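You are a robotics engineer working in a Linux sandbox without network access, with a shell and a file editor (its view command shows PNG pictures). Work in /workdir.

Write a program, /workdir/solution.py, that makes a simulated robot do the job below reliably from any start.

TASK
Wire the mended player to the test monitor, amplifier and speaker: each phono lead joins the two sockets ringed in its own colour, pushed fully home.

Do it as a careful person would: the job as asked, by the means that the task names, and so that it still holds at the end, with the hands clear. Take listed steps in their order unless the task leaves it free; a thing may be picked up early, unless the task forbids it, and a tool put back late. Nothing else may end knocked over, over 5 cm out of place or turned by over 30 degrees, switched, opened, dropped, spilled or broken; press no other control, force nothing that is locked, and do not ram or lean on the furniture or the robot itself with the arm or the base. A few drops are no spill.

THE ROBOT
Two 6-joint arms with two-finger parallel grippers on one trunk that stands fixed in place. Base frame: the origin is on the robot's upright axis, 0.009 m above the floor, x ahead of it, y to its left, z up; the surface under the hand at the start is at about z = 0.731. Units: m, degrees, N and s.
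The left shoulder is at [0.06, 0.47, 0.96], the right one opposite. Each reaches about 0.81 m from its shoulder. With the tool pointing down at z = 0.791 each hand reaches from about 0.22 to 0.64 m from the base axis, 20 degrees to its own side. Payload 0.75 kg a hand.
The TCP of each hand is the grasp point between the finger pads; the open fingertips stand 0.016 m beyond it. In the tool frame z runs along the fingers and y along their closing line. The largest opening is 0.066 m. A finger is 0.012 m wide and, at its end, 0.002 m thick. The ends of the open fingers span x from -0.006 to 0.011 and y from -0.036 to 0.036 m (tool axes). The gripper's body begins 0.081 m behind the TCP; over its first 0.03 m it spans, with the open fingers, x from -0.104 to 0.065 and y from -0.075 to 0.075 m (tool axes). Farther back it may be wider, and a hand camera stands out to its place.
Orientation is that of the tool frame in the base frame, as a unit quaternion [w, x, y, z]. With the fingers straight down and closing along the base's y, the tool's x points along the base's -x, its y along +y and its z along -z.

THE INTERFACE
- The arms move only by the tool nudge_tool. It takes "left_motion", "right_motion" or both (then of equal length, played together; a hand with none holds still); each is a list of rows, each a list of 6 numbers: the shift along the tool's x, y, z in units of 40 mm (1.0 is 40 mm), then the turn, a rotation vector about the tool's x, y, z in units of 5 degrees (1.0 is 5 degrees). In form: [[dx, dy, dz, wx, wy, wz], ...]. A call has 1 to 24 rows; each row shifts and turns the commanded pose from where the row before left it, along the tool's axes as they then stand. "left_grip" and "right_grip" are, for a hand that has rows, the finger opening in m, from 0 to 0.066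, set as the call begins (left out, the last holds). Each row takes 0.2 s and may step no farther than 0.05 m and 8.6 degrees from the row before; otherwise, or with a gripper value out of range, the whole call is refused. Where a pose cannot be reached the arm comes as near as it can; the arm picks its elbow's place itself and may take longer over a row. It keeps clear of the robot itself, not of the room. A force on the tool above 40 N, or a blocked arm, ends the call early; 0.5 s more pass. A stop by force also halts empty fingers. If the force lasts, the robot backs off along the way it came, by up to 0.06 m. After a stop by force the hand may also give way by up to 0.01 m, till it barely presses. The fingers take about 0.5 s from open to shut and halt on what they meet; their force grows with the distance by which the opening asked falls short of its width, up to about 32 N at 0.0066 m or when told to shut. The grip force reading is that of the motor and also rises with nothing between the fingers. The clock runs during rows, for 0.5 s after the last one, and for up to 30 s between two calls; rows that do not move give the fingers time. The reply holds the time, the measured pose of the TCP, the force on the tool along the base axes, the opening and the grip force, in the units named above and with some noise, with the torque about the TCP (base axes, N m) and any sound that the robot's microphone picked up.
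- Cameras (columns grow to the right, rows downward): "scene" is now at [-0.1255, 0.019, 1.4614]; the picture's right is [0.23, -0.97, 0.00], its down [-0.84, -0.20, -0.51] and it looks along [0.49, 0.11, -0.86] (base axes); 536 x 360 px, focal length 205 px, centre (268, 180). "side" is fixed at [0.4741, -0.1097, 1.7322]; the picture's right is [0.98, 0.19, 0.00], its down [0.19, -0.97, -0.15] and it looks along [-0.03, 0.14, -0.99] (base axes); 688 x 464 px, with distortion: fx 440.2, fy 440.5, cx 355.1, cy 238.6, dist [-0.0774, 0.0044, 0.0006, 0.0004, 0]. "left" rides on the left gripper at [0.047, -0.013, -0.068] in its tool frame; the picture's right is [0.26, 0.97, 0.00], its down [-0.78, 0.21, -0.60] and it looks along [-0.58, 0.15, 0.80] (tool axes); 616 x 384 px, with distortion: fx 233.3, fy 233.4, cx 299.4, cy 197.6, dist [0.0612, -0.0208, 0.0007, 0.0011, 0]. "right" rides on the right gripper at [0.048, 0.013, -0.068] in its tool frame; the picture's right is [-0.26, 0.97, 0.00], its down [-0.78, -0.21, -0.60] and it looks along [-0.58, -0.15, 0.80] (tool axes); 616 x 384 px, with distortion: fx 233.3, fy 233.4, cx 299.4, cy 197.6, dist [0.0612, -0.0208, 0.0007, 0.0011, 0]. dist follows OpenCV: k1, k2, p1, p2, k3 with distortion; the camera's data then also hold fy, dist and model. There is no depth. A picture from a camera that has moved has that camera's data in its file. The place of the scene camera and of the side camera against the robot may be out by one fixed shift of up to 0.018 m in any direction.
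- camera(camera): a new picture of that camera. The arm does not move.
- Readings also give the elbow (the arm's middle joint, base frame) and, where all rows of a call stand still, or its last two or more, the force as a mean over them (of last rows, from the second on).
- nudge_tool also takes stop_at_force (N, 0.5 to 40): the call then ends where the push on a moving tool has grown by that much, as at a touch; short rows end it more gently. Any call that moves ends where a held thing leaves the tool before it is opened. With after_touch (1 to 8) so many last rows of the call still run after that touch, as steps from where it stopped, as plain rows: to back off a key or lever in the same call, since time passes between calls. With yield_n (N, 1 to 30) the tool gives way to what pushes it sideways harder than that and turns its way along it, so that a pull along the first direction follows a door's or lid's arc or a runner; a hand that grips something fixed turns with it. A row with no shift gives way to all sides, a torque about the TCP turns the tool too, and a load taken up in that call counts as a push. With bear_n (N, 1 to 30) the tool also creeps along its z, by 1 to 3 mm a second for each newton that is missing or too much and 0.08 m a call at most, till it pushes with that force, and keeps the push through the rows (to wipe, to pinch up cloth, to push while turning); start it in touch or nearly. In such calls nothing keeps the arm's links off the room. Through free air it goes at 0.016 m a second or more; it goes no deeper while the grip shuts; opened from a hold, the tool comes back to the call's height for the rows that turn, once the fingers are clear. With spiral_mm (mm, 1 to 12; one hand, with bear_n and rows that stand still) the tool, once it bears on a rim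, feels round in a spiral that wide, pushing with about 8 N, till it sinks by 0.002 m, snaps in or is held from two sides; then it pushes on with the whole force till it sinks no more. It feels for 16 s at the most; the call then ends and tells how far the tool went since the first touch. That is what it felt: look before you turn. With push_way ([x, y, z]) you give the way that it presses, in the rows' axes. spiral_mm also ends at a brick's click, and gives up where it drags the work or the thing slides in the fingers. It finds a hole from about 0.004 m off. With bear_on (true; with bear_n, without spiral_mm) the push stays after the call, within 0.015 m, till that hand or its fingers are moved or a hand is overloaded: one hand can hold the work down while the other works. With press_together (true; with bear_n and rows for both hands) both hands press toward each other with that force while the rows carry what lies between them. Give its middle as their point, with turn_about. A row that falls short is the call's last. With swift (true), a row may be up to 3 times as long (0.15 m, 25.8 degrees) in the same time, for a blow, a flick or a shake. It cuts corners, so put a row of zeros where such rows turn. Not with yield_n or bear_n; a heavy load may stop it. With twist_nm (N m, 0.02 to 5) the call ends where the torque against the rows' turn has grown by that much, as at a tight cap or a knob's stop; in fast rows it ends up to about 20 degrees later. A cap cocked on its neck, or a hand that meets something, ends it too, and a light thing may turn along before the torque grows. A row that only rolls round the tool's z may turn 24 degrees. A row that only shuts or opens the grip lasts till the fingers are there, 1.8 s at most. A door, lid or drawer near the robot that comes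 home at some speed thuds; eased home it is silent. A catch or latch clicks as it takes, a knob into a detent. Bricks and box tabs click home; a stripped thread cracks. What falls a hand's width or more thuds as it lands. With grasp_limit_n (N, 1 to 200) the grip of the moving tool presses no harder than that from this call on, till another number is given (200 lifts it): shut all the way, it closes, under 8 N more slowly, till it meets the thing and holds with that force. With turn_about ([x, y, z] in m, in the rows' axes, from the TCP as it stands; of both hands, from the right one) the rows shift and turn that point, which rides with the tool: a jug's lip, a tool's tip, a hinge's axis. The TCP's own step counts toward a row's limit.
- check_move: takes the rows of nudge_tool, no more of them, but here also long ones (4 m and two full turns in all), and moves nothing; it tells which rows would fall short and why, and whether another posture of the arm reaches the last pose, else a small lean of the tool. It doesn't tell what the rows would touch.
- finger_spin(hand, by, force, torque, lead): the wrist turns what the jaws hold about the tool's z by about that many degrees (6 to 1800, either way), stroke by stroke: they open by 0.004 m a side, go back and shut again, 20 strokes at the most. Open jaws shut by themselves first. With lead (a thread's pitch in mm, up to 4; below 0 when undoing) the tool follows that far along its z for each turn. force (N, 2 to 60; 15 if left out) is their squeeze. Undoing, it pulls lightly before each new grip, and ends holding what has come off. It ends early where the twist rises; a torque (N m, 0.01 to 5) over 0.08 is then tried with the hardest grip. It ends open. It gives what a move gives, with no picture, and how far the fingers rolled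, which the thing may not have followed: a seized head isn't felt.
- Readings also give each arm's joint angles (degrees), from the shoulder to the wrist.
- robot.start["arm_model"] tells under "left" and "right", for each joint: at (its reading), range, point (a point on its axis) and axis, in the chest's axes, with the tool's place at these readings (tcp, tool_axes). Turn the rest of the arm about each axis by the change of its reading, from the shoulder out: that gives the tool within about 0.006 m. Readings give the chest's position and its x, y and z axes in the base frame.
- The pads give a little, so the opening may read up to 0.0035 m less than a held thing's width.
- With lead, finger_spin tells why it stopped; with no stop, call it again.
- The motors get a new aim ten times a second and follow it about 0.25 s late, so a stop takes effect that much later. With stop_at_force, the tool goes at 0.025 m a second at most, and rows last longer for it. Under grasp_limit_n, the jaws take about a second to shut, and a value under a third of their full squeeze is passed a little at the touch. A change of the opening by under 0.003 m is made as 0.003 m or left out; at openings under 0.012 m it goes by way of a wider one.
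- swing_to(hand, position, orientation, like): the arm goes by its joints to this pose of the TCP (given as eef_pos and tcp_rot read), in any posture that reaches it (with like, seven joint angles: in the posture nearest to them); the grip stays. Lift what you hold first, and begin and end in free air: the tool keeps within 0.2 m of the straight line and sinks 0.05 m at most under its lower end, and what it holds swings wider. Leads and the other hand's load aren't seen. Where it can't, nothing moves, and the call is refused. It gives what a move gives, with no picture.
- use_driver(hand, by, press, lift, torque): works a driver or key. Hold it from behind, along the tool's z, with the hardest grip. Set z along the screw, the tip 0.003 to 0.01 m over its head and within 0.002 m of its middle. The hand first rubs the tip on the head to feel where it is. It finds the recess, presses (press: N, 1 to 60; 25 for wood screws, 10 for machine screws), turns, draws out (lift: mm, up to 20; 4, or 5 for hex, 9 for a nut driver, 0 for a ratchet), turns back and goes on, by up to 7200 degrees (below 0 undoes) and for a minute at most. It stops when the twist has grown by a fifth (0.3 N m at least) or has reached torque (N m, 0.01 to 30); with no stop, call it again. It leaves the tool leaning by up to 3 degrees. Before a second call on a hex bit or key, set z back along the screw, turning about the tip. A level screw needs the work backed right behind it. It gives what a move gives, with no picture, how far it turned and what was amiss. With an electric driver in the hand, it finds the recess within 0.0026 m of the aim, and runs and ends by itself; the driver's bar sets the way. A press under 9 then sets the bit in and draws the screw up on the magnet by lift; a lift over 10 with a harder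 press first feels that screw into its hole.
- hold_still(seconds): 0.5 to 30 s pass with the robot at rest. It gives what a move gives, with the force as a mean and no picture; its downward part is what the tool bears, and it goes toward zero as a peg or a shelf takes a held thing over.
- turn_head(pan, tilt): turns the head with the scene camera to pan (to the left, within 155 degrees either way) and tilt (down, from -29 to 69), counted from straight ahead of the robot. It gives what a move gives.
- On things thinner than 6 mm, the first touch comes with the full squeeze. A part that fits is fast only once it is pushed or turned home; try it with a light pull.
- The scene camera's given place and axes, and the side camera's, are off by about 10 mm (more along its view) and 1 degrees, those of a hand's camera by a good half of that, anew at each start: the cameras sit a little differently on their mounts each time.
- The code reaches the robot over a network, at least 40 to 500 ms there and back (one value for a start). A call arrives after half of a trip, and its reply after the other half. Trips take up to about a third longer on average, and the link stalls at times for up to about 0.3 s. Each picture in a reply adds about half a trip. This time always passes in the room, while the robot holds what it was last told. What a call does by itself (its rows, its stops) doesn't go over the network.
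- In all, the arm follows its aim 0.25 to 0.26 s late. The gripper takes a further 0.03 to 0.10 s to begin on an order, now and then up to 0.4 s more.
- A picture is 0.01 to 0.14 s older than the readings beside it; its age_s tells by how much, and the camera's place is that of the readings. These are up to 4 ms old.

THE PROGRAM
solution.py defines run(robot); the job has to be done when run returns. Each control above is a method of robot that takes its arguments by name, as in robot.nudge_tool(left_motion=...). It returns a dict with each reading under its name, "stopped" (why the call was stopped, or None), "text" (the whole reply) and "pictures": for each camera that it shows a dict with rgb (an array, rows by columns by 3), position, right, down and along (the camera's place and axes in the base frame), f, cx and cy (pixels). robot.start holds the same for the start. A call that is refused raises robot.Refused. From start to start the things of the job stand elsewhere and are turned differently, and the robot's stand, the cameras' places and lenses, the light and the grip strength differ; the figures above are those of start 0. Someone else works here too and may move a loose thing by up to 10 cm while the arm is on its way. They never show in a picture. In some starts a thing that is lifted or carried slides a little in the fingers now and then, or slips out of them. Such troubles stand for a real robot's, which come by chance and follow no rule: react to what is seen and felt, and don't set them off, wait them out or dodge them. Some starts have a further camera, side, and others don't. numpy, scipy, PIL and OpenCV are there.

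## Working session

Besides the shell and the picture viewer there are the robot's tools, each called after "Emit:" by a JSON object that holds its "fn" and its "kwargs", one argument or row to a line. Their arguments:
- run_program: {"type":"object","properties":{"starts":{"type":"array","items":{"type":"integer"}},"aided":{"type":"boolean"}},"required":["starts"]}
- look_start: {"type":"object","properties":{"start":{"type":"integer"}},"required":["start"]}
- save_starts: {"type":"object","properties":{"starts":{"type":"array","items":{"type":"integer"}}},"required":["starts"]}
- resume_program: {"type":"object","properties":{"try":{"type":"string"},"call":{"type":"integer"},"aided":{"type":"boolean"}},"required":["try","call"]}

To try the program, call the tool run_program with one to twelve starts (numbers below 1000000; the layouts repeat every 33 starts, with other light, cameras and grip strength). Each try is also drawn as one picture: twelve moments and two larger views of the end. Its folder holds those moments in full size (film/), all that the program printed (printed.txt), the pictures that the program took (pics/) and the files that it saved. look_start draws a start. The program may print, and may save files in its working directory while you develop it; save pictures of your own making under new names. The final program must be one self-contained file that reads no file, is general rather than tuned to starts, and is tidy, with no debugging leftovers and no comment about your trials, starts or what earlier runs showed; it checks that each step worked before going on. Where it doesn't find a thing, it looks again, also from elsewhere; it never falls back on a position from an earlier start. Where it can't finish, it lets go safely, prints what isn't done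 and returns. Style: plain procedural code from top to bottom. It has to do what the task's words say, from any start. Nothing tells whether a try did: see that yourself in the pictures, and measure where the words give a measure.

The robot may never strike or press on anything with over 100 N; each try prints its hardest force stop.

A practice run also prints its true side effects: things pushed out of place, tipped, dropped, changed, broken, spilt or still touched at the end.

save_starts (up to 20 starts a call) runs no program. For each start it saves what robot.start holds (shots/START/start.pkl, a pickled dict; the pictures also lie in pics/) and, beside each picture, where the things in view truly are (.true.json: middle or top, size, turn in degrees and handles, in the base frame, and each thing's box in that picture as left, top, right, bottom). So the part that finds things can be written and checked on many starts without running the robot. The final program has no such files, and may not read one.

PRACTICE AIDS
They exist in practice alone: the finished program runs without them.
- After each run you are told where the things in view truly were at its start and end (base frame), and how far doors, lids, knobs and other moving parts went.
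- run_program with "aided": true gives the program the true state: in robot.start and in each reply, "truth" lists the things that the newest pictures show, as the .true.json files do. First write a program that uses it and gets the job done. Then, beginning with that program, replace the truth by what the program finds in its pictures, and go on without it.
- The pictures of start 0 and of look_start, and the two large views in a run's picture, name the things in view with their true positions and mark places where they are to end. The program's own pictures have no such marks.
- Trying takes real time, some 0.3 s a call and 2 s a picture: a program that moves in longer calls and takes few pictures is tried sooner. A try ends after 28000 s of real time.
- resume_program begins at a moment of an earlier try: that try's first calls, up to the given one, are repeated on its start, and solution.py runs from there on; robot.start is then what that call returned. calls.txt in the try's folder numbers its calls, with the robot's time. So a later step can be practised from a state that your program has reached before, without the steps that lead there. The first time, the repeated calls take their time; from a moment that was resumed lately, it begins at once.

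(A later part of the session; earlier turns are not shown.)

```bash
cd /workdir && cat dev/p4_moves.py dev/p5_plan.py
```

```text
# ------------------------------------------------------- moving among things

# Corners of the gripper's body in the tool frame: bracket, finger rail, camera and motor.
GRIPPER = np.array([[x, y * side, z] for side in (-1, 0, 1) for x, y, z in (
    (-0.062, 0.022, -0.081), (-0.100, 0.022, -0.096), (-0.111, 0.022, -0.117), (-0.075, 0.022, -0.140),
    (-0.022, 0.075, -0.070), (0.028, 0.075, -0.070), (-0.022, 0.075, -0.100), (0.028, 0.075, -0.100),
    (-0.026, 0.058, -0.070), (0.030, 0.058, -0.070), (0.003, 0.075, -0.070), (0.003, 0.075, -0.100),
    (-0.035, 0.040, -0.070), (0.035, 0.040, -0.070), (-0.035, 0.040, -0.100), (0.035, 0.040, -0.100),
    (0.047, 0.022, -0.060), (0.066, 0.022, -0.076), (0.060, 0.022, -0.095),
    (-0.030, 0.030, -0.140), (0.030, 0.030, -0.140), (-0.035, 0.035, -0.180), (0.035, 0.035, -0.180))])
PLATE = (np.array([-0.1, 0, 0.803]), 0.0, np.array([0.29, 0.8, 0.031]))


def gap(points):
    """Distance from the devices, the plugs already in them and the robot's own plate."""
    boxes = [PLATE] + [([x, y, BENCH["table"]] + 0.1 * direction(yaw), yaw, [0.1, width / 2, height])
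                       for (x, y, yaw), width, height in zip(BENCH["devices"], DEVICE_WIDTH, DEVICE_HEIGHT)]
    for socket in BENCH["filled"]:
        place, yaw = socket_pose(socket)
        boxes.append((place - 0.025 * direction(yaw), yaw, [0.025, 0.006, 0.006]))
    beyond = np.array([abs((points - middle) @ about("z", yaw)) - half for middle, yaw, half in boxes])
    return np.min(length(np.maximum(beyond, 0)) + np.minimum(beyond.max(-1), 0), 0)


def clearances(hand, joints, opening):
    """How far points of the arm stay from everything; the fingers alone may reach down to the mat."""
    elbow, wrist, tcp, axes = chain(hand, joints)
    in_tool = np.vstack([GRIPPER, *finger_points(opening), ARM[hand]["pin"]])
    points = tcp[..., None, :] + in_tool @ np.swapaxes(axes, -1, -2)
    above = points[..., 2] - BENCH["table"] + 0.02 * (np.arange(len(in_tool)) >= len(GRIPPER))
    forearm = gap(np.linspace(wrist, elbow, 8, axis=-2)) - 0.04
    return np.concatenate([np.minimum(gap(points), above), forearm], -1)


def moved(hand, joints, tcp, axes):
    """The joint angles near these that put the tool at this pose."""
    for _ in range(8):
        now_tcp, now_axes = forward(hand, joints)
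        step = joint_step(hand, joints, tcp - now_tcp, to_rotvec(axes @ now_axes.T))
        joints = np.clip(joints + step / max(1, 4 * abs(step).max()), JOINT_MIN, JOINT_MAX)
    return joints


def glide(hand, start, goal):
    """Joint angles that take the TCP along a straight line; the forearm rolls while the wrist is bent."""
    ends = forward(hand, np.array([start, goal]))[0]
    count = 2 + int(max(length(ends[1] - ends[0]) / 0.025, abs(goal - start).max() / 0.1))
    path, line = np.linspace(start, goal, count), np.linspace(*ends, count)
    progress = np.cumsum(np.r_[0, np.clip(abs(path[1:, 4] + path[:-1, 4]), 0.1, 0.6) ** 2])
    path += np.outer((progress / progress[-1] - np.linspace(0, 1, count)) * (goal - start)[3], [0, 0, 0, 1, 0, -1])
    for _ in range(5):
        tcp = forward(hand, path[:, None] + 1e-5 * np.eye(4, 6) * [1, 1, 1, 0, 0, 0])[0]
        slopes = (tcp[:, :3] - tcp[:, 3:]) / 1e-5
        path[:, :3] += np.linalg.solve(slopes @ np.swapaxes(slopes, 1, 2) + 0.002 * np.eye(3),
                                       slopes @ (line - tcp[:, 3])[..., None])[..., 0]
        path = np.clip(path, np.minimum(JOINT_MIN, start), np.maximum(JOINT_MAX, start))
    return path


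def route(hand, start, goal, opening):
    """A path between two postures, no higher and no farther back than it needs to be."""
    wanted = clearances(hand, np.array([start, goal]), opening).min(0).clip(max=0.035)
    tried = []
    for rise, back in ((0, 0), (0.04, 0), (0.04, 0.04), (0.08, 0), (0.08, 0.07), (0.14, 0), (0.14, 0.1), (0.22, 0.06)):
        stops = [start, goal]
        if rise:
            for joints in (start, goal):
                tcp, axes = forward(hand, joints)
                via = [max(tcp[0] - back, min(tcp[0], 0.28)), tcp[1], max(tcp[2], BENCH["table"] + 0.05 + rise)]
                stops.insert(-1, moved(hand, joints, np.array(via), axes))
        path = np.vstack([glide(hand, a, b)[1:] for a, b in zip(stops, stops[1:])])
        tried.append((np.max((wanted - clearances(hand, path, opening)) / wanted.clip(0.005)), path))
        if tried[-1][0] < 0.3:
            break
    if min(t[0] for t in tried) > 0.3: DEBUG("route", hand, [round(t[0], 2) for t in tried], np.degrees(goal).round())
    return cheapest(tried)[1]


def travel(robot, hand, goal, grip=None):
    """Go to this posture and come to rest there, starting afresh if a move is cut short."""
    arm = ARM[hand]
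    for _ in range(3):
        path = route(hand, true_joints(hand), goal, max(arm["opening"], grip or 0))
        if drive(robot, hand, path - arm["errors"][:6], grip, pause=7):
            if abs(true_joints(hand) - goal).max() > 0.1: DEBUG("off posture", np.degrees(true_joints(hand)), np.degrees(goal))
            return True
        if arm["opening"] < EMPTY:
            break
    return False


def reaches(hand, tcp, axes, opening):
    """The free postures for this pose, each with a cost for being cramped, near a limit or straight-wristed."""
    found = []
    for joints in postures(hand, tcp, axes):
        room = clearances(hand, joints, opening).min()
        margin = np.minimum(joints - JOINT_MIN, JOINT_MAX - joints).min()
        if room > 0.004:
            found.append((np.maximum(1 - np.array([room / 0.015, margin / 0.3, abs(joints[4]) / 0.35]), 0) @ [3, 1.5, 2],
                          joints))
    return found


def swing(start, goal):
    """A cost for the way between two postures, higher if it passes through a straight wrist."""
    change = goal - start
    return 0.1 * (length(change) + abs(change[3] + change[5])) + 0.5 * (start[4] * goal[4] < 0)


def go_to(robot, hand, poses):
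    """Travel to the easiest of these poses, favouring the first, and open wide there. False if none can be reached."""
    options = [(cost + swing(true_joints(hand), joints) + 0.2 * rank, joints)
               for rank, (tcp, axes) in enumerate(poses) for cost, joints in reaches(hand, np.array(tcp), axes, WIDE)]
    if not options or not travel(robot, hand, cheapest(options)[1]):
        return False
    return ARM[hand]["opening"] > WIDE - 0.003 or drive(robot, hand, [], WIDE, pause=2)


def park(robot, hand):
    if BENCH["at work"] == hand:
        go_to(robot, hand, [([0.29, 0.4 * SIDE[hand], z], tool_axes(0, 15)) for z in (1.02, 1.06, 1.1)])
        BENCH["at work"] = None


def take_turn(robot, hand):
    """Only one arm works over the bench at a time."""
    if BENCH["at work"] not in (hand, None):
        park(robot, BENCH["at work"])
    BENCH["at work"] = hand


def step_to(robot, hand, tcp, axes, gain=1.0, stride=0.006):
    """A short straight move by what the tool is still off this pose."""
    joints = true_joints(hand)
    (now_tcp, now_axes), (model_tcp, model_axes) = tool_pose(hand), forward(hand, joints)
    change = moved(hand, joints, model_tcp + tcp - now_tcp, axes @ now_axes.T @ model_axes) - joints
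    count = 1 + int(length(tcp - now_tcp) / stride)
    return drive(robot, hand, ARM[hand]["aim"] + gain * np.outer(np.arange(1, count + 1) / count, change), pause=2)


def settle(robot, hand, tcp, axes, tolerance, rounds=6):
    """Creep up to a pose till the TCP is within the tolerance."""
    for _ in range(rounds):
        off = length(tcp - tool_pose(hand)[0])
        if off < tolerance:
            return True
        step_to(robot, hand, tcp, axes, max(0.5, 1 - 0.001 / off))
    return False


# ---------------------------------------------------------------- planning

# Leans of the fingers (degrees) with which a plug can be pushed in, and what each costs.
PUSH_LEANS = {35: 0.0, 43: 0.15, 27: 0.25}
# What it costs to lay a plug down elsewhere first.
DETOUR = 2.9
# The picks and pushes that have failed; others are favoured over them.
FAILED = {"picks": [], "pushes": []}


def heading_of(axis):
    return np.arctan2(axis[1], axis[0])


def grip_pose(plug, lean, turn, roll):
    """The tool's pose round a lying plug, with the lowest corner of the fingers just off the mat."""
    centre, heading = plug["centre"] - 0.0025 * plug["axis"], heading_of(plug["axis"]) + np.radians(turn)
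    axes = tool_axes(heading, lean, roll)
    lowest = ((finger_points(AJAR)[:, :4] - FINGERTIP) @ axes[2]).min()
    down = tool_axes(heading, 0, roll)[:, 2]
    return centre + (BARREL_RADIUS - 0.001 + lowest) * down - axes @ FINGERTIP, axes


def push_options(socket):
    """The ways to stand at a socket with its plug pushed home."""
    place, yaw = socket_pose(socket)
    options = []
    for hand, lean, roll in itertools.product(HANDS, PUSH_LEANS, (0, -12, 12, -24, 24)):
        axes = tool_axes(yaw, lean, roll)
        for cost, joints in reaches(hand, place - 0.016 * direction(yaw) - axes @ FINGERTIP, axes, AJAR):
            cost += PUSH_LEANS[lean] + abs(roll) / 40 + 0.4 * FAILED["pushes"].count((socket, hand, lean))
            options.append(dict(socket=socket, hand=hand, lean=lean, roll=roll, joints=joints, cost=cost))
    return options


def failed_grips(plug):
    return [grip for centre, grip in FAILED["picks"] if length(centre - plug["centre"]) < 0.02]


def pick_options(plug, grips):
    """The ways to take a lying plug. Fingers that come askew turn it into line as they shut."""
    options = []
    for hand, lean, turn, roll in grips:
        skew = abs((turn + 90) % 180 - 90)
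        for cost, joints in reaches(hand, *grip_pose(plug, lean, turn, roll), AJAR):
            cost += (skew / 35) ** 2 + abs(roll) / 12 + failed_grips(plug).count((hand, turn))
            options.append(dict(plug=plug, hand=hand, lean=lean, turn=turn, roll=roll, joints=joints,
                                opening=AJAR + 0.014 * (skew / 55) ** 2, cost=cost))
    return options


def direct_jobs(plug, pushes, turns=(0, -15, 15, -30, 30)):
    """The ways to take a plug straight to a socket, as (cost, pick, push)."""
    pushes = [push for push in pushes if SOCKET_COLOUR[push["socket"]] == plug["colour"]]
    grips = dict.fromkeys((push["hand"], push["lean"], turn, 0) for push in pushes for turn in turns)
    return [(pick["cost"] + push["cost"] + swing(pick["joints"], push["joints"]), pick, push)
            for pick in pick_options(plug, grips) for push in pushes
            if (pick["hand"], pick["lean"]) == (push["hand"], push["lean"])]


def covering(plug, plugs, centre, axis):
    """How many other lying plugs this one and its cord would come to cover from a new place."""
    bends = [centre + 0.02 * axis, centre - 0.09 * axis, plug["centre"] - 0.12 * plug["axis"]]
    cord = np.linspace(bends[:2], bends[1:], 20).reshape(-1, 3)
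    return sum(np.clip(2 - length((cord - other["centre"])[:, :2]).min() / 0.022, 0, 1)
               for other in plugs if other is not plug)


def pushes_for(plug, plugs, pushes):
    """The pushes that suit a plug, each made dearer by the trouble that it leaves to the lead's other end."""
    pushes = [push for push in pushes if SOCKET_COLOUR[push["socket"]] == plug["colour"]]
    others = [job for twin in plugs if twin is not plug for job in direct_jobs(twin, pushes)]
    left = [min([DETOUR + 0.5] + [cost for cost, _, other in others if other["socket"] != push["socket"]]) for push in pushes]
    return [dict(push, cost=push["cost"] + trouble - min(left)) for push, trouble in zip(pushes, left)]


def free_spot(picks, plugs, pushes):
    """Where to lay a plug so that it can be taken straight to a socket, as (cost, pick, spot)."""
    plug, (x, y, yaw) = picks[0]["plug"], BENCH["devices"][1]
    ends = [socket_pose(socket)[0] for socket in BENCH["filled"] if SOCKET_COLOUR[socket] == plug["colour"]]
    clutter = BENCH["clutter"][length(BENCH["clutter"] - plug["centre"]) > 0.025]
    spots = []
    for out, along in itertools.product(np.arange(0.09, 0.24, 0.02), np.arange(-0.42, 0.24, 0.02)):
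        centre = [x, y, BENCH["table"] + BARREL_RADIUS] + about("z", yaw) @ [-out, along, 0]
        room = np.min(length(clutter - centre), initial=0.035)
        if centre[0] > 0.25 and all(length(centre - end) < 0.33 for end in ends):
            for heading in np.radians(np.arange(-90, 91, 30)):
                cost = (5 * (1 - room / 0.035) + 3 * length(centre - plug["centre"])
                        + 0.25 * abs(wrap(heading - heading_of(plug["axis"])))
                        + 2 * covering(plug, plugs, centre, direction(heading)))
                spots.append((cost, dict(colour=plug["colour"], centre=centre, axis=direction(heading))))
    best = (np.inf, None, None)
    for cost, spot in sorted(spots, key=lambda entry: entry[0]):
        if cost + 0.6 + min(pick["cost"] for pick in picks) > best[0]:
            break
        onward = cheapest(direct_jobs(spot, pushes, turns=[0]))
        if onward and onward[0] < DETOUR:
            for pick in picks:
                for lay in pick_options(spot, [(pick["hand"], pick["lean"], 180 * (pick["turn"] > 90), 0)]):
                    total = cost + 1.5 * onward[0] + pick["cost"] + lay["cost"] + 2 * swing(pick["joints"], lay["joints"])
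                    best = cheapest([best, (total, pick, lay)])
    return best


def open_pushes():
    return [push for socket in range(len(SOCKET_COLOUR)) if socket not in BENCH["filled"] for push in push_options(socket)]


def choose_job(plugs):
    """The next pick and where it leads: a push, or a better place to lie. Plugs near the devices go first."""
    ranked, all_pushes = [], open_pushes()
    for plug in plugs:
        pushes = pushes_for(plug, plugs, all_pushes)
        covers = {push["socket"]: 2 * covering(plug, plugs, socket_pose(push["socket"])[0], direction(0)) for push in pushes}
        grips = itertools.product(HANDS, (43, 30, 15, 0, -20),
                                  np.add.outer([0, 180], [0, -20, 20, -40, 40, -55, 55]).ravel(), (0, -10, 10))
        picks = sorted(pick_options(plug, grips), key=lambda pick: pick["cost"])
        if not picks or not pushes:
            continue
        job = cheapest([(cost + covers[push["socket"]], pick, push) for cost, pick, push in direct_jobs(plug, pushes)
                        if cost < DETOUR + picks[0]["cost"]])
        urge = 8 * gap_to_devices(plug["centre"]) + 2 * plug["crowded"] + 1.5 * len(failed_grips(plug))
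        ranked.append((urge + (covers[job[2]["socket"]] if job else 0.3), job, picks, pushes))
    for _, job, picks, pushes in sorted(ranked, key=lambda entry: entry[0]):
        if not job:
            varied = {(pick["hand"], pick["lean"], pick["turn"] > 90, pick["joints"][4] > 0): pick for pick in picks[::-1]}
            job = free_spot([pick for pick in varied.values() if pick["cost"] < picks[0]["cost"] + 1.5], plugs, pushes)
        if job[1]:
            return job[1:]
    return None, None
```

```bash
cd /workdir && cat dev/p6_handling.py
```

```text
# ---------------------------------------------------- picking up and laying down

def way_out(hand, joints, opening):
    """The free way up from a low posture: straight up if there is room, else aslant."""
    tcp, axes = forward(hand, joints)
    ways = np.array([[x, 0, 0.045] for x in (0, -0.015, 0.015, -0.035, 0.035, 0.06)])
    return max(ways, key=lambda way: min(0.012, clearances(
        hand, np.linspace(joints, moved(hand, joints, tcp + way, axes), 5)[1:], opening).min()))


def measure_lying(views, plug, within):
    """A lying plug as the newest of these close views shows it; the older ones add depth if it has lain still."""
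    shots = [(view, camera_pose(view)) for view in views]
    near = [found for found in find_plugs(views[-1], [plug["colour"]])
            if length(found["centre"] - plug["centre"]) < within and found["axis"] @ plug["axis"] > 0.9]
    spread = [0.01, 0.01, 0.0005, 0.3, 0.02, 0.3]
    newest = max((fit_plug(shots[-1:], guess, spread, (0.004, 0.003, 0.002, 0.001)) for guess in [plug] + near),
                 key=lambda fit: fit["share"])
    together = fit_plug(shots, newest, [0.01, 0.01, 0.001, 0.3, 0.01, 0.5])
    DEBUG(" look", len(near), (together["centre"] - plug["centre"]) * 1000, (together["centre"][2] - BENCH["table"]) * 1000, (together["axis"] - plug["axis"]) * 57, newest["share"], together["share"], together["halo"])
    return together if together["share"] > newest["share"] - 0.15 else newest


def in_room(view, held):
    """A held plug's centre and axis in the base frame when this picture was taken."""
    tcp, axes = corrected(view["hand"], ARM[view["hand"]]["errors"], view["joints"], view["tcp"], view["axes"])
    return tcp + axes @ held["centre"], axes @ held["axis"]


def measure_held(view, held):
    """The plug between the fingers, in the tool frame, allowing for its having slid or tilted."""
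    frame, fits = plug_frame(held["axis"]), []
    for ahead, up, pitch in ((0, 0, 0), (0.005, 0, 0), (-0.005, 0, 0), (0, 0, 0.3), (0, 0, -0.3), (0, 0.003, 0), (0, -0.003, 0)):
        guess = dict(held, centre=held["centre"] + [ahead, 0, up] @ frame, axis=direction(0, pitch) @ frame)
        fits.append(fit_plug([(view, ARM[view["hand"]]["mount"])], guess, [0.001, 0.0005, 0.001, 0.01, 0.05, 0.4]))
        if fits[0]["share"] > 0.8:
            break
    f = max(fits, key=lambda fit: fit["share"] + 0.12 * (fit is fits[0])); DEBUG(" held", (f["centre"] - held["centre"]) * 1000, (f["axis"] - held["axis"]) * 57, f["share"], f["halo"], len(fits))
    return max(fits, key=lambda fit: fit["share"] + 0.12 * (fit is fits[0]))


def well_held(held, lean):
    """Whether a plug sits in the fingers squarely enough to be pushed in."""
    axes = tool_axes(0, lean)
    ahead, _, up = axes @ (held["centre"] - FINGERTIP)
    return -0.007 < ahead < 0.011 and -0.002 < up < 0.008 and (axes @ held["axis"])[0] > np.cos(np.radians(16))


def let_go(robot, hand, opening=AJAR):
    drive(robot, hand, [], opening, pause=2)
    tcp, axes = tool_pose(hand)
    step_to(robot, hand, tcp + way_out(hand, true_joints(hand), opening), axes, stride=0.012)


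def pick_up(robot, pick):
    """Take a lying plug by its barrel and lift it. Gives how it is held, or None."""
    hand, plug, grip, views = pick["hand"], pick["plug"], (pick["lean"], pick["turn"], pick["roll"]), []
    take_turn(robot, hand)
    out = way_out(hand, pick["joints"], pick["opening"])
    tcp, axes = grip_pose(plug, *grip)
    if not travel(robot, hand, moved(hand, pick["joints"], tcp + out, axes), pick["opening"]):
        return None
    for within, height, tolerance in ((0.025, 0.4, 0.003), (0.008, 0, 0.0015), (0, 0, 0.003)):
        views.append(take_picture(robot, hand))
        seen = measure_lying(views, plug, within)
        if seen["share"] > 0.4 and seen["axis"] @ plug["axis"] > 0.9:
            plug = seen
        elif height and not failed_grips(plug):
            return None
        tcp, axes = grip_pose(plug, *grip)
        settle(robot, hand, tcp + height * out, axes, tolerance)
    drive(robot, hand, [], 0.0, pause=2)
    DEBUG(" shut", ARM[hand]["opening"] * 1000, ARM[hand]["force"], (tool_pose(hand)[0] - tcp) * 1000)
    if not EMPTY < ARM[hand]["opening"] < OVERFULL:
        let_go(robot, hand, pick["opening"])
        return None
    tcp, axes = tool_pose(hand)
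    held = dict(plug, centre=(plug["centre"] - tcp) @ axes * [1, 0, 1],
                axis=tool_axes(0, pick["lean"])[0] * np.sign(np.cos(np.radians(pick["turn"]))))
    step_to(robot, hand, tcp + out, axes, stride=0.012)
    if ARM[hand]["opening"] < EMPTY:
        return None
    seen = measure_held(take_picture(robot, hand), held)
    return seen if seen["share"] > 0.55 else held


def lay_down(robot, lay, height):
    hand = lay["hand"]
    tcp, axes = grip_pose(lay["plug"], lay["lean"], lay["turn"], lay["roll"])
    travel(robot, hand, moved(hand, lay["joints"], tcp + way_out(hand, lay["joints"], AJAR), axes))
    if length(tool_pose(hand)[0] - tcp) < 0.1:
        settle(robot, hand, tcp + height * UP, axes, 0.003)
    let_go(robot, hand)


# -------------------------------------------------------------- plugging in

# Where the pin's tip is held, from its socket: back, toward the arm's own side and up.
TO_SEE_RING = np.array([[0.019, 0.022, 0.06], [0.019, 0.045, 0.045], [0.019, -0.04, 0.055], [0.045, 0.01, 0.075]])
TO_SEE_PLUG = np.array([[0.014, 0.024, 0.002], [0.014, -0.032, 0.002], [0.04, 0.015, 0.002]])


def push_pose(push, place, held, short):
    """The tool's pose with the held plug in line with the socket, the barrel's centre this far from the ring."""
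    way = direction(socket_pose(push["socket"])[1])
    axes = tool_axes(heading_of(way), push["lean"], push["roll"])
    axes = from_rotvec(np.cross(axes @ held["axis"], way)) @ axes
    return place - short * way - axes @ held["centre"], axes


def posture_at(push, place, held, offset):
    """The posture with the pin's tip this far from its socket, or None if there is no room for it."""
    hand, (tcp, axes) = push["hand"], push_pose(push, place, held, PIN_TIP)
    way, left = axes @ held["axis"], axes[:, 1]
    joints = moved(hand, push["joints"], tcp + offset @ np.array([-way, SIDE[hand] * left, np.cross(way, left)]), axes)
    return joints if clearances(hand, joints, OVERFULL)[:len(GRIPPER)].min() > 0 else None


def views_round(robot, push, place, held, offsets):
    """Pictures, one at a time, with the held plug at these offsets from its socket."""
    hand = push["hand"]
    for offset in offsets:
        joints = posture_at(push, place, held, offset)
        if joints is not None and ARM[hand]["opening"] > EMPTY and travel(robot, hand, joints):
            yield take_picture(robot, hand)


def line_up(robot, push, held):
    """Bring the pin just in front of its socket. Gives the socket's place and the held plug, or None."""
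    hand, socket = push["hand"], push["socket"]
    expected = socket_pose(socket)[0]
    for view in views_round(robot, push, expected, held, TO_SEE_RING):
        shots = [(view, in_room(view, held))]
        guesses = [expected] + [ring_position(ring) for ring in find_rings(view) if ring["colour"] == held["colour"]]
        place, support = max((fit_socket(shots, socket, guess) for guess in guesses if length(guess - expected) < 0.04),
                             key=lambda fit: min(fit[1], 25))
        DEBUG(" ring", (place - expected) * 1000, support, len(guesses))
        if support >= 18:
            break
    else:
        return None
    # The plug is measured against the plain front, since the ring behind it would pass for part of it.
    for view in views_round(robot, push, place, held, TO_SEE_PLUG):
        seen = measure_held(view, held)
        if seen["share"] > 0.55:
            break
    else:
        return None
    if not well_held(seen, push["lean"]) or posture_at(push, place, seen, [SEATED - PIN_TIP, 0, 0]) is None:
        DEBUG(" badly held", well_held(seen, push["lean"]))
        return None
    settle(robot, hand, *push_pose(push, place, seen, PIN_TIP + 0.012), 0.002)
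    shots += [(near, in_room(near, seen)) for near in (view, take_picture(robot, hand))]
    place, support = fit_socket(shots, socket, place)
    DEBUG(" ring", (place - expected) * 1000, support)
    settle(robot, hand, *push_pose(push, place, seen, PIN_TIP + 0.007), 0.001)
    return (place, seen) if ARM[hand]["opening"] > EMPTY else None


def push_home(robot, hand, home, way, limit=27):
    """Push straight toward this place of the TCP, then ease off. Gives "home" (it snapped), "stuck" or "missed".

    The soft arm would sag under a plain push, so travel that fails to happen is turned into
    the joint deflections that give a force along the way alone."""
    arm, stride = ARM[hand], 0.002
    slopes = jacobian(hand, true_joints(hand))[:3]
    per_newton = way @ slopes / STIFFNESS
    give = way @ slopes @ per_newton
    snaps, load, asked, steps_left, tipped = arm["snaps"], 0.0, 0.0, 12, False
    depth = (tool_pose(hand)[0] - home) @ way
    for step in range(70):
        off = tool_pose(hand)[0] - home
        gained, depth = off @ way - depth, off @ way
        ahead, *sways = (joint_step(hand, true_joints(hand), line, np.zeros(3)) for line in plug_frame(way))
        short = max(asked - gained, -load * give) if step > 1 else 0
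        load += short / give
        firm = load > limit or length(arm["force"]) > 33
        steps_left -= 4 * (arm["snaps"] > snaps) + firm
        # A pin that bears on the front beside the hole tips over and lets the hand lurch.
        tipped = gained > 0.008 or length(off - depth * way) > 0.005
        KEEP('push', hand=hand, depth=depth + 0.011, aside=off - depth * way, way=way, est=load, snapped=arm["snaps"] > snaps)
        if tipped or steps_left <= 0 or depth > 0.025:
            break
        asked = 0 if firm else stride
        aim = arm["aim"] + (asked - short) * ahead + short / give * per_newton - 0.4 * (plug_frame(way)[1:] @ off) @ sways
        if step == 0:
            arm["preload"] = STICTION * np.clip(2 * ahead, -1, 1)
        if load > 4:
            sway = sways[step % 2] * (0.0007 + 0.00004 * load)
            tipped = not drive(robot, hand, aim + np.outer([1, 1, -1, -1, 0], sway), pause=1)
        else:
            tipped = not drive(robot, hand, [aim], pause=1, lead=0)
        if tipped:
            break
    DEBUG(" pushed", step, depth * 1000, load, arm["force"], "home" if arm["snaps"] > snaps else "missed" if tipped else "stuck")
    arm["preload"] = np.zeros(6)
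    drive(robot, hand, np.linspace(arm["aim"], arm["joints"], 4), pause=2, lead=0)
    return "home" if arm["snaps"] > snaps else "missed" if tipped else "stuck"


def look_at_socket(view, socket):
    """What a picture shows in a socket: "empty", "home", "stuck" (a plug that stands proud) or None if unclear.

    Also gives how far a plug stands proud, and notes where the device now is."""
    (expected, yaw), camera, colour = socket_pose(socket), camera_pose(view), SOCKET_COLOUR[socket]
    way = direction(yaw)
    if any(ring["colour"] == colour and length(ring_position(ring) - expected) < 0.025 for ring in find_rings(view)):
        return "empty", 0

    def standing(place, spread):
        guesses = [dict(colour=colour, centre=place - (SEATED + run) * way, axis=way, halo=0) for run in (0, 0.005, 0.01, -0.005)]
        return max((fit_plug([(view, camera)], guess, spread) for guess in guesses), key=lambda fit: fit["share"])

    plug = standing(expected, [0.005, 0.005, 0.0005, 0.03, 0.02, 0.4])
    place, support = max((fit_socket([(view, (plug["centre"], plug["axis"]))], socket, guess)
                          for guess in (expected, plug["centre"] + SEATED * way)), key=lambda fit: fit[1])
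    plug = standing(place, [0.005, 0.0003, 0.00005, 0.01, 0.005, 0.4])
    proud = (place - plug["centre"]) @ way - SEATED
    DEBUG(" socket", socket, (place - expected) * 1000, support, "proud", proud * 1000, plug["share"], SEAT(socket))
    if support < 15 or plug["share"] < 0.4:
        return None, 0
    BENCH["devices"][SOCKET_DEVICE[socket], :2] += (place - expected)[:2]
    return "stuck" if proud > 0.0025 else "home", proud


def press_in(robot, push, proud):
    """Take a plug that stands proud of its socket by the neck and push on the barrel's shoulder."""
    hand, (place, yaw), leaned = push["hand"], socket_pose(push["socket"]), tool_axes(0, push["lean"])
    held = dict(centre=FINGERTIP + [BARREL_HALF + 0.0075, 0, 0.003] @ leaned, axis=leaned[0])
    tcp, axes = push_pose(push, place, held, SEATED + proud)
    if not travel(robot, hand, moved(hand, push["joints"], tcp + 0.03 * UP, axes), AJAR):
        return "stuck"
    settle(robot, hand, tcp, axes, 0.001)
    drive(robot, hand, [], 0.0, pause=2)
    DEBUG(" neck", ARM[hand]["opening"] * 1000); take_picture(robot, hand)
    outcome = push_home(robot, hand, tcp + proud * direction(yaw), direction(yaw))
    DEBUG(" neck", ARM[hand]["opening"] * 1000); take_picture(robot, hand)
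    let_go(robot, hand)
    return outcome


def plug_in(robot, push, held):
    """Push the held plug into its socket and let go. False if it didn't enter and is still held, or was lost."""
    hand, socket = push["hand"], push["socket"]
    way = direction(socket_pose(socket)[1])
    lined_up = line_up(robot, push, held)
    if not lined_up:
        return False
    home, axes = push_pose(push, *lined_up, SEATED)
    outcome = push_home(robot, hand, home, way, VARIANT())
    if outcome == "missed":
        step_to(robot, hand, home - 0.03 * way, axes)
        DEBUG(" missed"); take_picture(robot, hand)
        return False
    # A device that was pushed back lies as far beyond its old place as the hand went.
    slid = max((tool_pose(hand)[0] - home) @ way - 0.003, 0)
    BENCH["devices"][SOCKET_DEVICE[socket], :2] += (lined_up[0] - socket_pose(socket)[0] + slid * way)[:2]
    let_go(robot, hand)
    BENCH["filled"][socket] = outcome
    seen, proud = look_at_socket(take_picture(robot, hand), socket)
    if seen == "empty":
        del BENCH["filled"][socket]
    elif seen and outcome == "stuck":
        BENCH["filled"][socket] = press_in(robot, push, proud)
        DEBUG(look_at_socket(take_picture(robot, hand), socket))
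    return True
```

```bash
cd /workdir && cat dev/p7_task.py
```

```text
# ------------------------------------------------------------------ the job

def look_from(robot, hand, poses):
    """A picture from one of these poses, as a list that is empty if none can be reached."""
    return [take_picture(robot, hand)] if go_to(robot, hand, poses) else []


def facing(socket, turn, lean, back, up):
    """Poses that look at a socket from a little way off."""
    place, yaw = socket_pose(socket)
    heading = yaw + np.radians(turn)
    return [(place - (back + more) * direction(heading) + (up + more) * UP, tool_axes(heading, lean)) for more in (0, 0.02, 0.04)]


def survey(robot):
    """Find the sockets, and calibrate the cameras and the arms on them."""
    for hand in HANDS:
        take_reading(hand, robot.start)
        restart_command(hand)
        arm, picture = ARM[hand], robot.start["pictures"][hand]
        mount = (picture["position"] - arm["tcp"]) @ arm["axes"], arm["axes"].T @ picture_axes(picture)
        arm.update(given_mount=mount, mount=mount, errors=np.zeros(12), pin=FINGERTIP, snaps=0)
    # Till they have been seen, the devices are taken to stand as near as they can.
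    BENCH.update({"devices": np.c_[np.full(4, 0.42), DEVICE_PLACE, np.zeros(4)], "height": 0.78, "table": 0.74,
                  "filled": {}, "at work": None})
    views = {hand: [] for hand in HANDS}
    for hand in sorted(HANDS, key=lambda hand: abs(ARM[hand]["tcp"][1])):
        for y, heading, lean in ((0.16, -60, 10), (0.13, 0, 38), (0.30, 0, 36)):
            axes = tool_axes(np.radians(heading * SIDE[hand]), lean)
            views[hand] += look_from(robot, hand, [([0.3, y * SIDE[hand], 0.94], axes)])
        fit_mount(hand, views[hand])
    rings = [ring for hand in HANDS for view in views[hand] for ring in find_rings(view)]
    guess_bench(rings)
    calibrate(rings, 0.08)
    calibrate(rings, 0.04)
    for hand, sockets in (("left", (0, 1, 2)), ("right", (7, 6, 5))):
        take_turn(robot, hand)
        for socket, (turn, *stand) in zip(sockets, ((0, 45, 0.1, 0.07), (0, 35, 0.08, 0.07), (-45, 30, 0.13, 0.09))):
            views[hand] += look_from(robot, hand, facing(socket, turn * SIDE[hand], *stand))
        for poses in over_mat(hand)[:2]:
            views[hand] += look_from(robot, hand, poses)
        fit_mount(hand, views[hand])
    calibrate([ring for hand in HANDS for view in views[hand] for ring in find_rings(view)], 0.04)
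    for h in HANDS: DEBUG(h, len(views[h]), ARM[h]['errors'] * np.repeat([57.3, 57.3, 1000, 57.3], 3), (ARM[h]['mount'][0] - ARM[h]['given_mount'][0]) * 1000)


def over_mat(hand):
    """Viewpoints over the mat, each with a few heights to choose from."""
    x = (BENCH["devices"][1, 0] + 0.2) / 2
    return [[([x, y * SIDE[hand], z], tool_axes(np.radians(heading * SIDE[hand]), lean)) for z in (0.89, 0.92, 0.95)]
            for y, heading, lean in ((0.1, -90, 0), (0.24, -90, 0), (0.05, 0, -10), (0.2, 0, -10), (0.38, -90, 0))]


def scan(robot):
    """Look over the mat from one place after another till every loose plug has been seen."""
    wanted = collections.Counter(colour for socket, colour in enumerate(SOCKET_COLOUR) if socket not in BENCH["filled"])
    first, second = sorted(HANDS, key=lambda hand: hand != BENCH["at work"])
    grid, clutter, sightings, plugs = mat_grid(0.003)[::2, ::2], False, [], []
    for hand, viewpoints in ((first, slice(2)), (second, slice(2)), (second, slice(2, None)), (first, slice(2, None))):
        take_turn(robot, hand)
        for view in (view for poses in over_mat(hand)[viewpoints] for view in look_from(robot, hand, poses)):
            camera = camera_pose(view)
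            sightings += find_plugs(view, wanted)
            clutter |= (sample(leads_image(view), pixels(view, camera, grid)) > 0.5) & (unit(grid - camera[0])[..., 2] < -0.4)
        plugs = []
        for plug in sorted(sightings, key=lambda plug: plug["doubt"]):
            alike = [other for other in plugs if other["colour"] == plug["colour"]]
            if len(alike) < wanted[plug["colour"]] and all(length(plug["centre"] - other["centre"]) > 0.014 for other in alike):
                plugs.append(plug)
        if len(plugs) == wanted.total():
            break
    BENCH["clutter"] = grid[clutter & (gap_to_devices(grid) > 0.01)]
    DEBUG("scan", len(plugs), "of", wanted.total(), " ".join("%s(%.0f,%.0f,%.0f%s)" % (p["colour"][0], *p["centre"][:2] * 1000, heading_of(p["axis"]) * 57.3, " c%.1f" % p["crowded"] if p["crowded"] > 0.05 else "") for p in plugs))
    return plugs


def describe(o): return "%s %s/%s/%s c%.1f q%s" % (o["hand"], o["lean"], o.get("turn"), o["roll"], o["cost"], np.degrees(o["joints"]).round().astype(int)), o.get("socket") if "socket" in o else (o["plug"]["colour"], (o["plug"]["centre"][:2] * 1000).round().tolist(), round(heading_of(o["plug"]["axis"]) * 57.3))


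def do_job(robot, plugs, pick, target):
    """Take a plug to its socket, or to a better place to lie. One that won't go in is laid down again."""
    hand, plug = pick["hand"], pick["plug"]
    DEBUG("=====", *describe(pick), "->", *describe(target))
    held = pick_up(robot, pick)
    if not held:
        FAILED["picks"].append((plug["centre"], (hand, pick["turn"])))
        DEBUG("FAILED pick")
        return
    ARM[hand]["pin"] = held["centre"] + PIN_TIP * held["axis"]
    if "socket" not in target:
        lay_down(robot, target, 0.002)
    elif not plug_in(robot, target, held):
        FAILED["pushes"].append((target["socket"], hand, target["lean"]))
        DEBUG("FAILED push")
        if ARM[hand]["opening"] > 0.002:
            # It may have tipped, so it is let go with room for its length under the fingers.
            lay_down(robot, free_spot([dict(pick, joints=true_joints(hand))], plugs, open_pushes())[2] or pick, 0.018)
    ARM[hand]["pin"] = FINGERTIP


def check_sockets(robot):
    """Look at every socket aslant, note what is in it, and press in any plug that stands proud."""
    order = range(len(SOCKET_COLOUR))
    for socket in order if BENCH["at work"] == "left" else order[::-1]:
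        push = min(push_options(socket), key=lambda option: option["cost"], default=None)
        hand = "left" if socket_pose(socket)[0][1] > 0 else "right"
        take_turn(robot, hand)
        for turn in (-50, 45, 0):
            views = look_from(robot, hand, facing(socket, turn * SIDE[hand], 25, 0.075, 0.045))
            seen, proud = look_at_socket(views[0], socket) if views else (None, 0)
            DEBUG(" check", socket, turn, seen)
            if seen:
                break
        if seen == "empty":
            BENCH["filled"].pop(socket, None)
        elif seen and BENCH["filled"].get(socket) != "home":
            BENCH["filled"].pop(socket, None)
            push = min(push_options(socket), key=lambda option: option["cost"], default=None)
            BENCH["filled"][socket] = "stuck"
            if push:
                take_turn(robot, push["hand"])
                BENCH["filled"][socket] = press_in(robot, push, proud)


def run(robot):
    survey(robot)
    checks = 0
    for _ in range(24):
        plugs = scan(robot) if len(BENCH["filled"]) < len(SOCKET_COLOUR) else []
        pick, target = choose_job(plugs)
        if pick:
            do_job(robot, plugs, pick, target)
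            continue
        check_sockets(robot)
        checks += 1
        if checks == 2 or list(BENCH["filled"].values()) == ["home"] * len(SOCKET_COLOUR):
            break
    park(robot, BENCH["at work"])
    DEBUG("RESULT", BENCH["filled"])
```

```bash
cd /workdir && cat dev/brief.sh dev/part.sh dev/show.py dev/devs.py dev/load.py; cat tmp/t22.py; cat tmp/t23.py; ls runs/011_start4 | head -20; ls shots/4
```

```text
#!/bin/sh
# brief.sh RUN:START
grep -E "=====|FAILED|pushed|RESULT|Trace|Error|route|off posture|neck|badly|!! [^N]|out of reach|cpu|thud" /workdir/runs/$(echo $1 | sed 's/:/_start/')/printed.txt | sed -E 's/ q\[[^]]*\]//g; s/ +/ /g; s/\.0([],])/\1/g' | tr -d "'" | cut -c1-${2:-130}
#!/bin/sh
# part.sh RUN:START from to [from to ...]
f=/workdir/runs/$(echo $1 | sed 's/:/_start/')/printed.txt; shift
while [ $# -gt 1 ]; do awk -F'[][]' -v a=$1 -v b=$2 '$2>=a && $2<=b' $f | sed -E 's/ +/ /g; s/\.0([],])/\1/g' | tr -d "'" | sed -E "s#; the commanded pose.*##; s#\(the readings.*##; s#out of reach, appr.*#out of reach#" | cut -c1-220; shift 2; done
# show.py RUN:START cols size|0 zoom ids...  -> tmp/a.png (upright crops round the grip; size 0 = whole picture); a-b gives a range
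exec(open('/workdir/dev/load.py').read())
if os.path.exists('tmp/a.png'):os.remove('tmp/a.png')
E=load(sys.argv[1]);size=int(sys.argv[3]);zoom=float(sys.argv[4]);L=[]
for a in sys.argv[5:]:
    if ':' in a:E=load(a);continue
    lo,hi=map(int,(a.split('-')*2)[:2])
    for i in [i for i in E if lo<=i<=hi] or [min(E,key=lambda i:abs(i-lo))]:
        v=use(E[i])
        if size:L.append(crop(v,None,size,zoom))
        else:
            im=cv2.resize(v['raw'][::-1,::-1][100:],None,fx=zoom,fy=zoom,interpolation=cv2.INTER_AREA);cv2.putText(im,f"{i} {v['hand']}",(3,12),0,0.45,(255,255,0),1);L.append(im)
grid(L,int(sys.argv[2]),'tmp/a.png')
# devs.py RUN:START : true device moves
exec(open('/workdir/dev/load.py').read())
for d in sys.argv[1:]:
  E=load(d);last={}
  for i in sorted(E):
    for t in E[i]['truth'] or []:
        k=[k for k,n in enumerate(DEVICE_NAMES) if n in t['name']]
        if not k:continue
        now=np.r_[np.array(t['centre'])*1000,t['yaw']*2,t['tilt']*2];k=k[0]
        if k in last and abs(now-last[k][1]).max()>4:print(d,'%d-%d'%(last[k][0],i),DEVICE_NAMES[k],((now-last[k][1])/[1,1,1,2,2]).round().astype(int));last[k]=(i,now)
        else:last[k]=(i,last.get(k,(0,now))[1])
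# exec(open('dev/load.py').read()); E=load('007_start0') -> {call id: entry}; v=use(E[id]) restores ARM/BENCH and gives the view
import pickle,glob,os,sys,time
for _f in sorted(glob.glob('/workdir/dev/p[0-9]*.py')):exec(open(_f).read())
exec(open('/workdir/tmp/plot.py').read())
np.set_printoptions(precision=2,suppress=True,linewidth=200)
DEBUG=KEEP=lambda *a,**k:0
def load(d):
    d=glob.glob('/workdir/runs/'+d.replace(':','_start'))[0];L=pickle.load(open(d+'/log.pkl','rb'))
    F=sorted([f for f in glob.glob(d+'/pics/*.png') if '/000_' not in f and f.endswith(('left.png','right.png'))],key=lambda f:int(os.path.basename(f).split('_')[0]))
    V=[e for e in L if e['kind']=='view']
    for e,f in zip(V,F):e['file']=f
    load.all=L
    return {e['call']:e for e in V}
def use(e,state=None):
    st=state or e
    for h in HANDS:ARM[h].clear();ARM[h].update(st['arm'][h])
    BENCH.clear();BENCH.update(st['bench'])
    raw=cv2.imread(e['file']);return dict(e['view'],rgb=np.float32(raw[:,:,::-1]*e['scale']),raw=raw)
def crop(v,c=None,size=160,zoom=2,marks=(),text=''):
    c=np.round(pixels(v,ARM[v['hand']]['mount'],np.array([0.004,0,0.0135])) if c is None else c)
    im=cv2.resize(cv2.getRectSubPix(v['raw'],(size+1,size+1),tuple(map(float,c))),None,fx=zoom,fy=zoom,interpolation=cv2.INTER_CUBIC)
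    for k,m in enumerate(marks):
        for q in np.reshape(m,(-1,2)):cv2.circle(im,tuple(np.round(((q-c+size/2+.5)*zoom-.5)*16).astype(int)),16,[(255,0,255),(255,255,0),(0,255,0)][k%3],-1,16,4)
    im=np.ascontiguousarray(im[::-1,::-1]);cv2.putText(im,f"{v.get('id','')} {text}",(3,12),0,0.42,(255,255,0),1);return im
exec(open('/workdir/dev/load.py').read());exec(open('/workdir/dev/layouts.py').read());np.set_printoptions(precision=0)
for i in range(33):
    layout(i);T={}
    for c in ['scene','side','left','right']:
        try:d=json.load(open(f'/workdir/shots/{i}/pics/000_{c}.true.json'))
        except: continue
        for t in d['things']:T[t['name']]=t
    for n,t in T.items():
        if 'lead' not in n:continue
        C=np.array(t['corners']);pts=np.vstack([np.linspace(C[k],C[(k+1)%4],30) for k in range(4)])
        for k,((x,y,yaw),w) in enumerate(zip(BENCH['devices'],DEVICE_WIDTH)):
            loc=(pts-[x,y,0])@about('z',yaw);m=(loc[:,0]>0.004)&(abs(loc[:,1])<w/2)
            if m.any():print(i,n[:5],DEVICE_NAMES[k],'depth %.0f'%(loc[m,0].max()*1000),'halfw',w*500,[tuple(int(v) for v in p[:2]) for p in (C-[x,y,0])@about('z',yaw)*1000])
for d,dev in(('011:4','monitor'),('011:7','monitor'),('011:6','player')):
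  E=load(d);last=None;D=None
  for i in sorted(E):
    T=E[i]['truth'] or [];L=[t for t in T if t['name']=='white phono lead'];D=([t for t in T if dev in t['name']] or [D])[0]
    if not L or not D:continue
    C=((np.array(L[0]['corners'])-D['centre'])@about('z',np.radians(D['yaw']+90))+[.088,0,D['size'][2]/2])*1000
    if last is None or abs(C-last)[2:].max()>25:print(d,i,[tuple(int(v) for v in p) for p in C],D['centre'],D['yaw']);last=C
exec(open('/workdir/dev/load.py').read());np.set_printoptions(precision=1)
A=[];B=[]
for s in (1,2,3,4,5,6,7,9):
    E=load('011:%d'%s)
    for i,e in E.items():
        h=e['view']['hand'];a=e['arm'][h];J=jacobian(h,a['joints'])[:3]
        lag=a['joints']-a['aim']-a['preload'];lag=lag-np.clip(lag,-STICTION,STICTION)
        F=np.linalg.lstsq(J.T/STIFFNESS[:,None],lag,rcond=None)[0]
        (A if a['opening']>.02 else B).append((length(F),s,i,F))
print('empty',np.percentile([a[0] for a in A],[50,90,99]),'held',np.percentile([a[0] for a in B],[50,75,90]))
print(' '.join('%d:%d %s'%b[1:] for b in sorted(B,key=lambda b:-b[0])[:40]))
print(' '.join('%d:%d %s'%b[1:] for b in sorted(A,key=lambda b:-b[0])[:16]))
calls.txt
film
film.png
log.pkl
pics
printed.txt
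solution.py
pics
start.pkl
```

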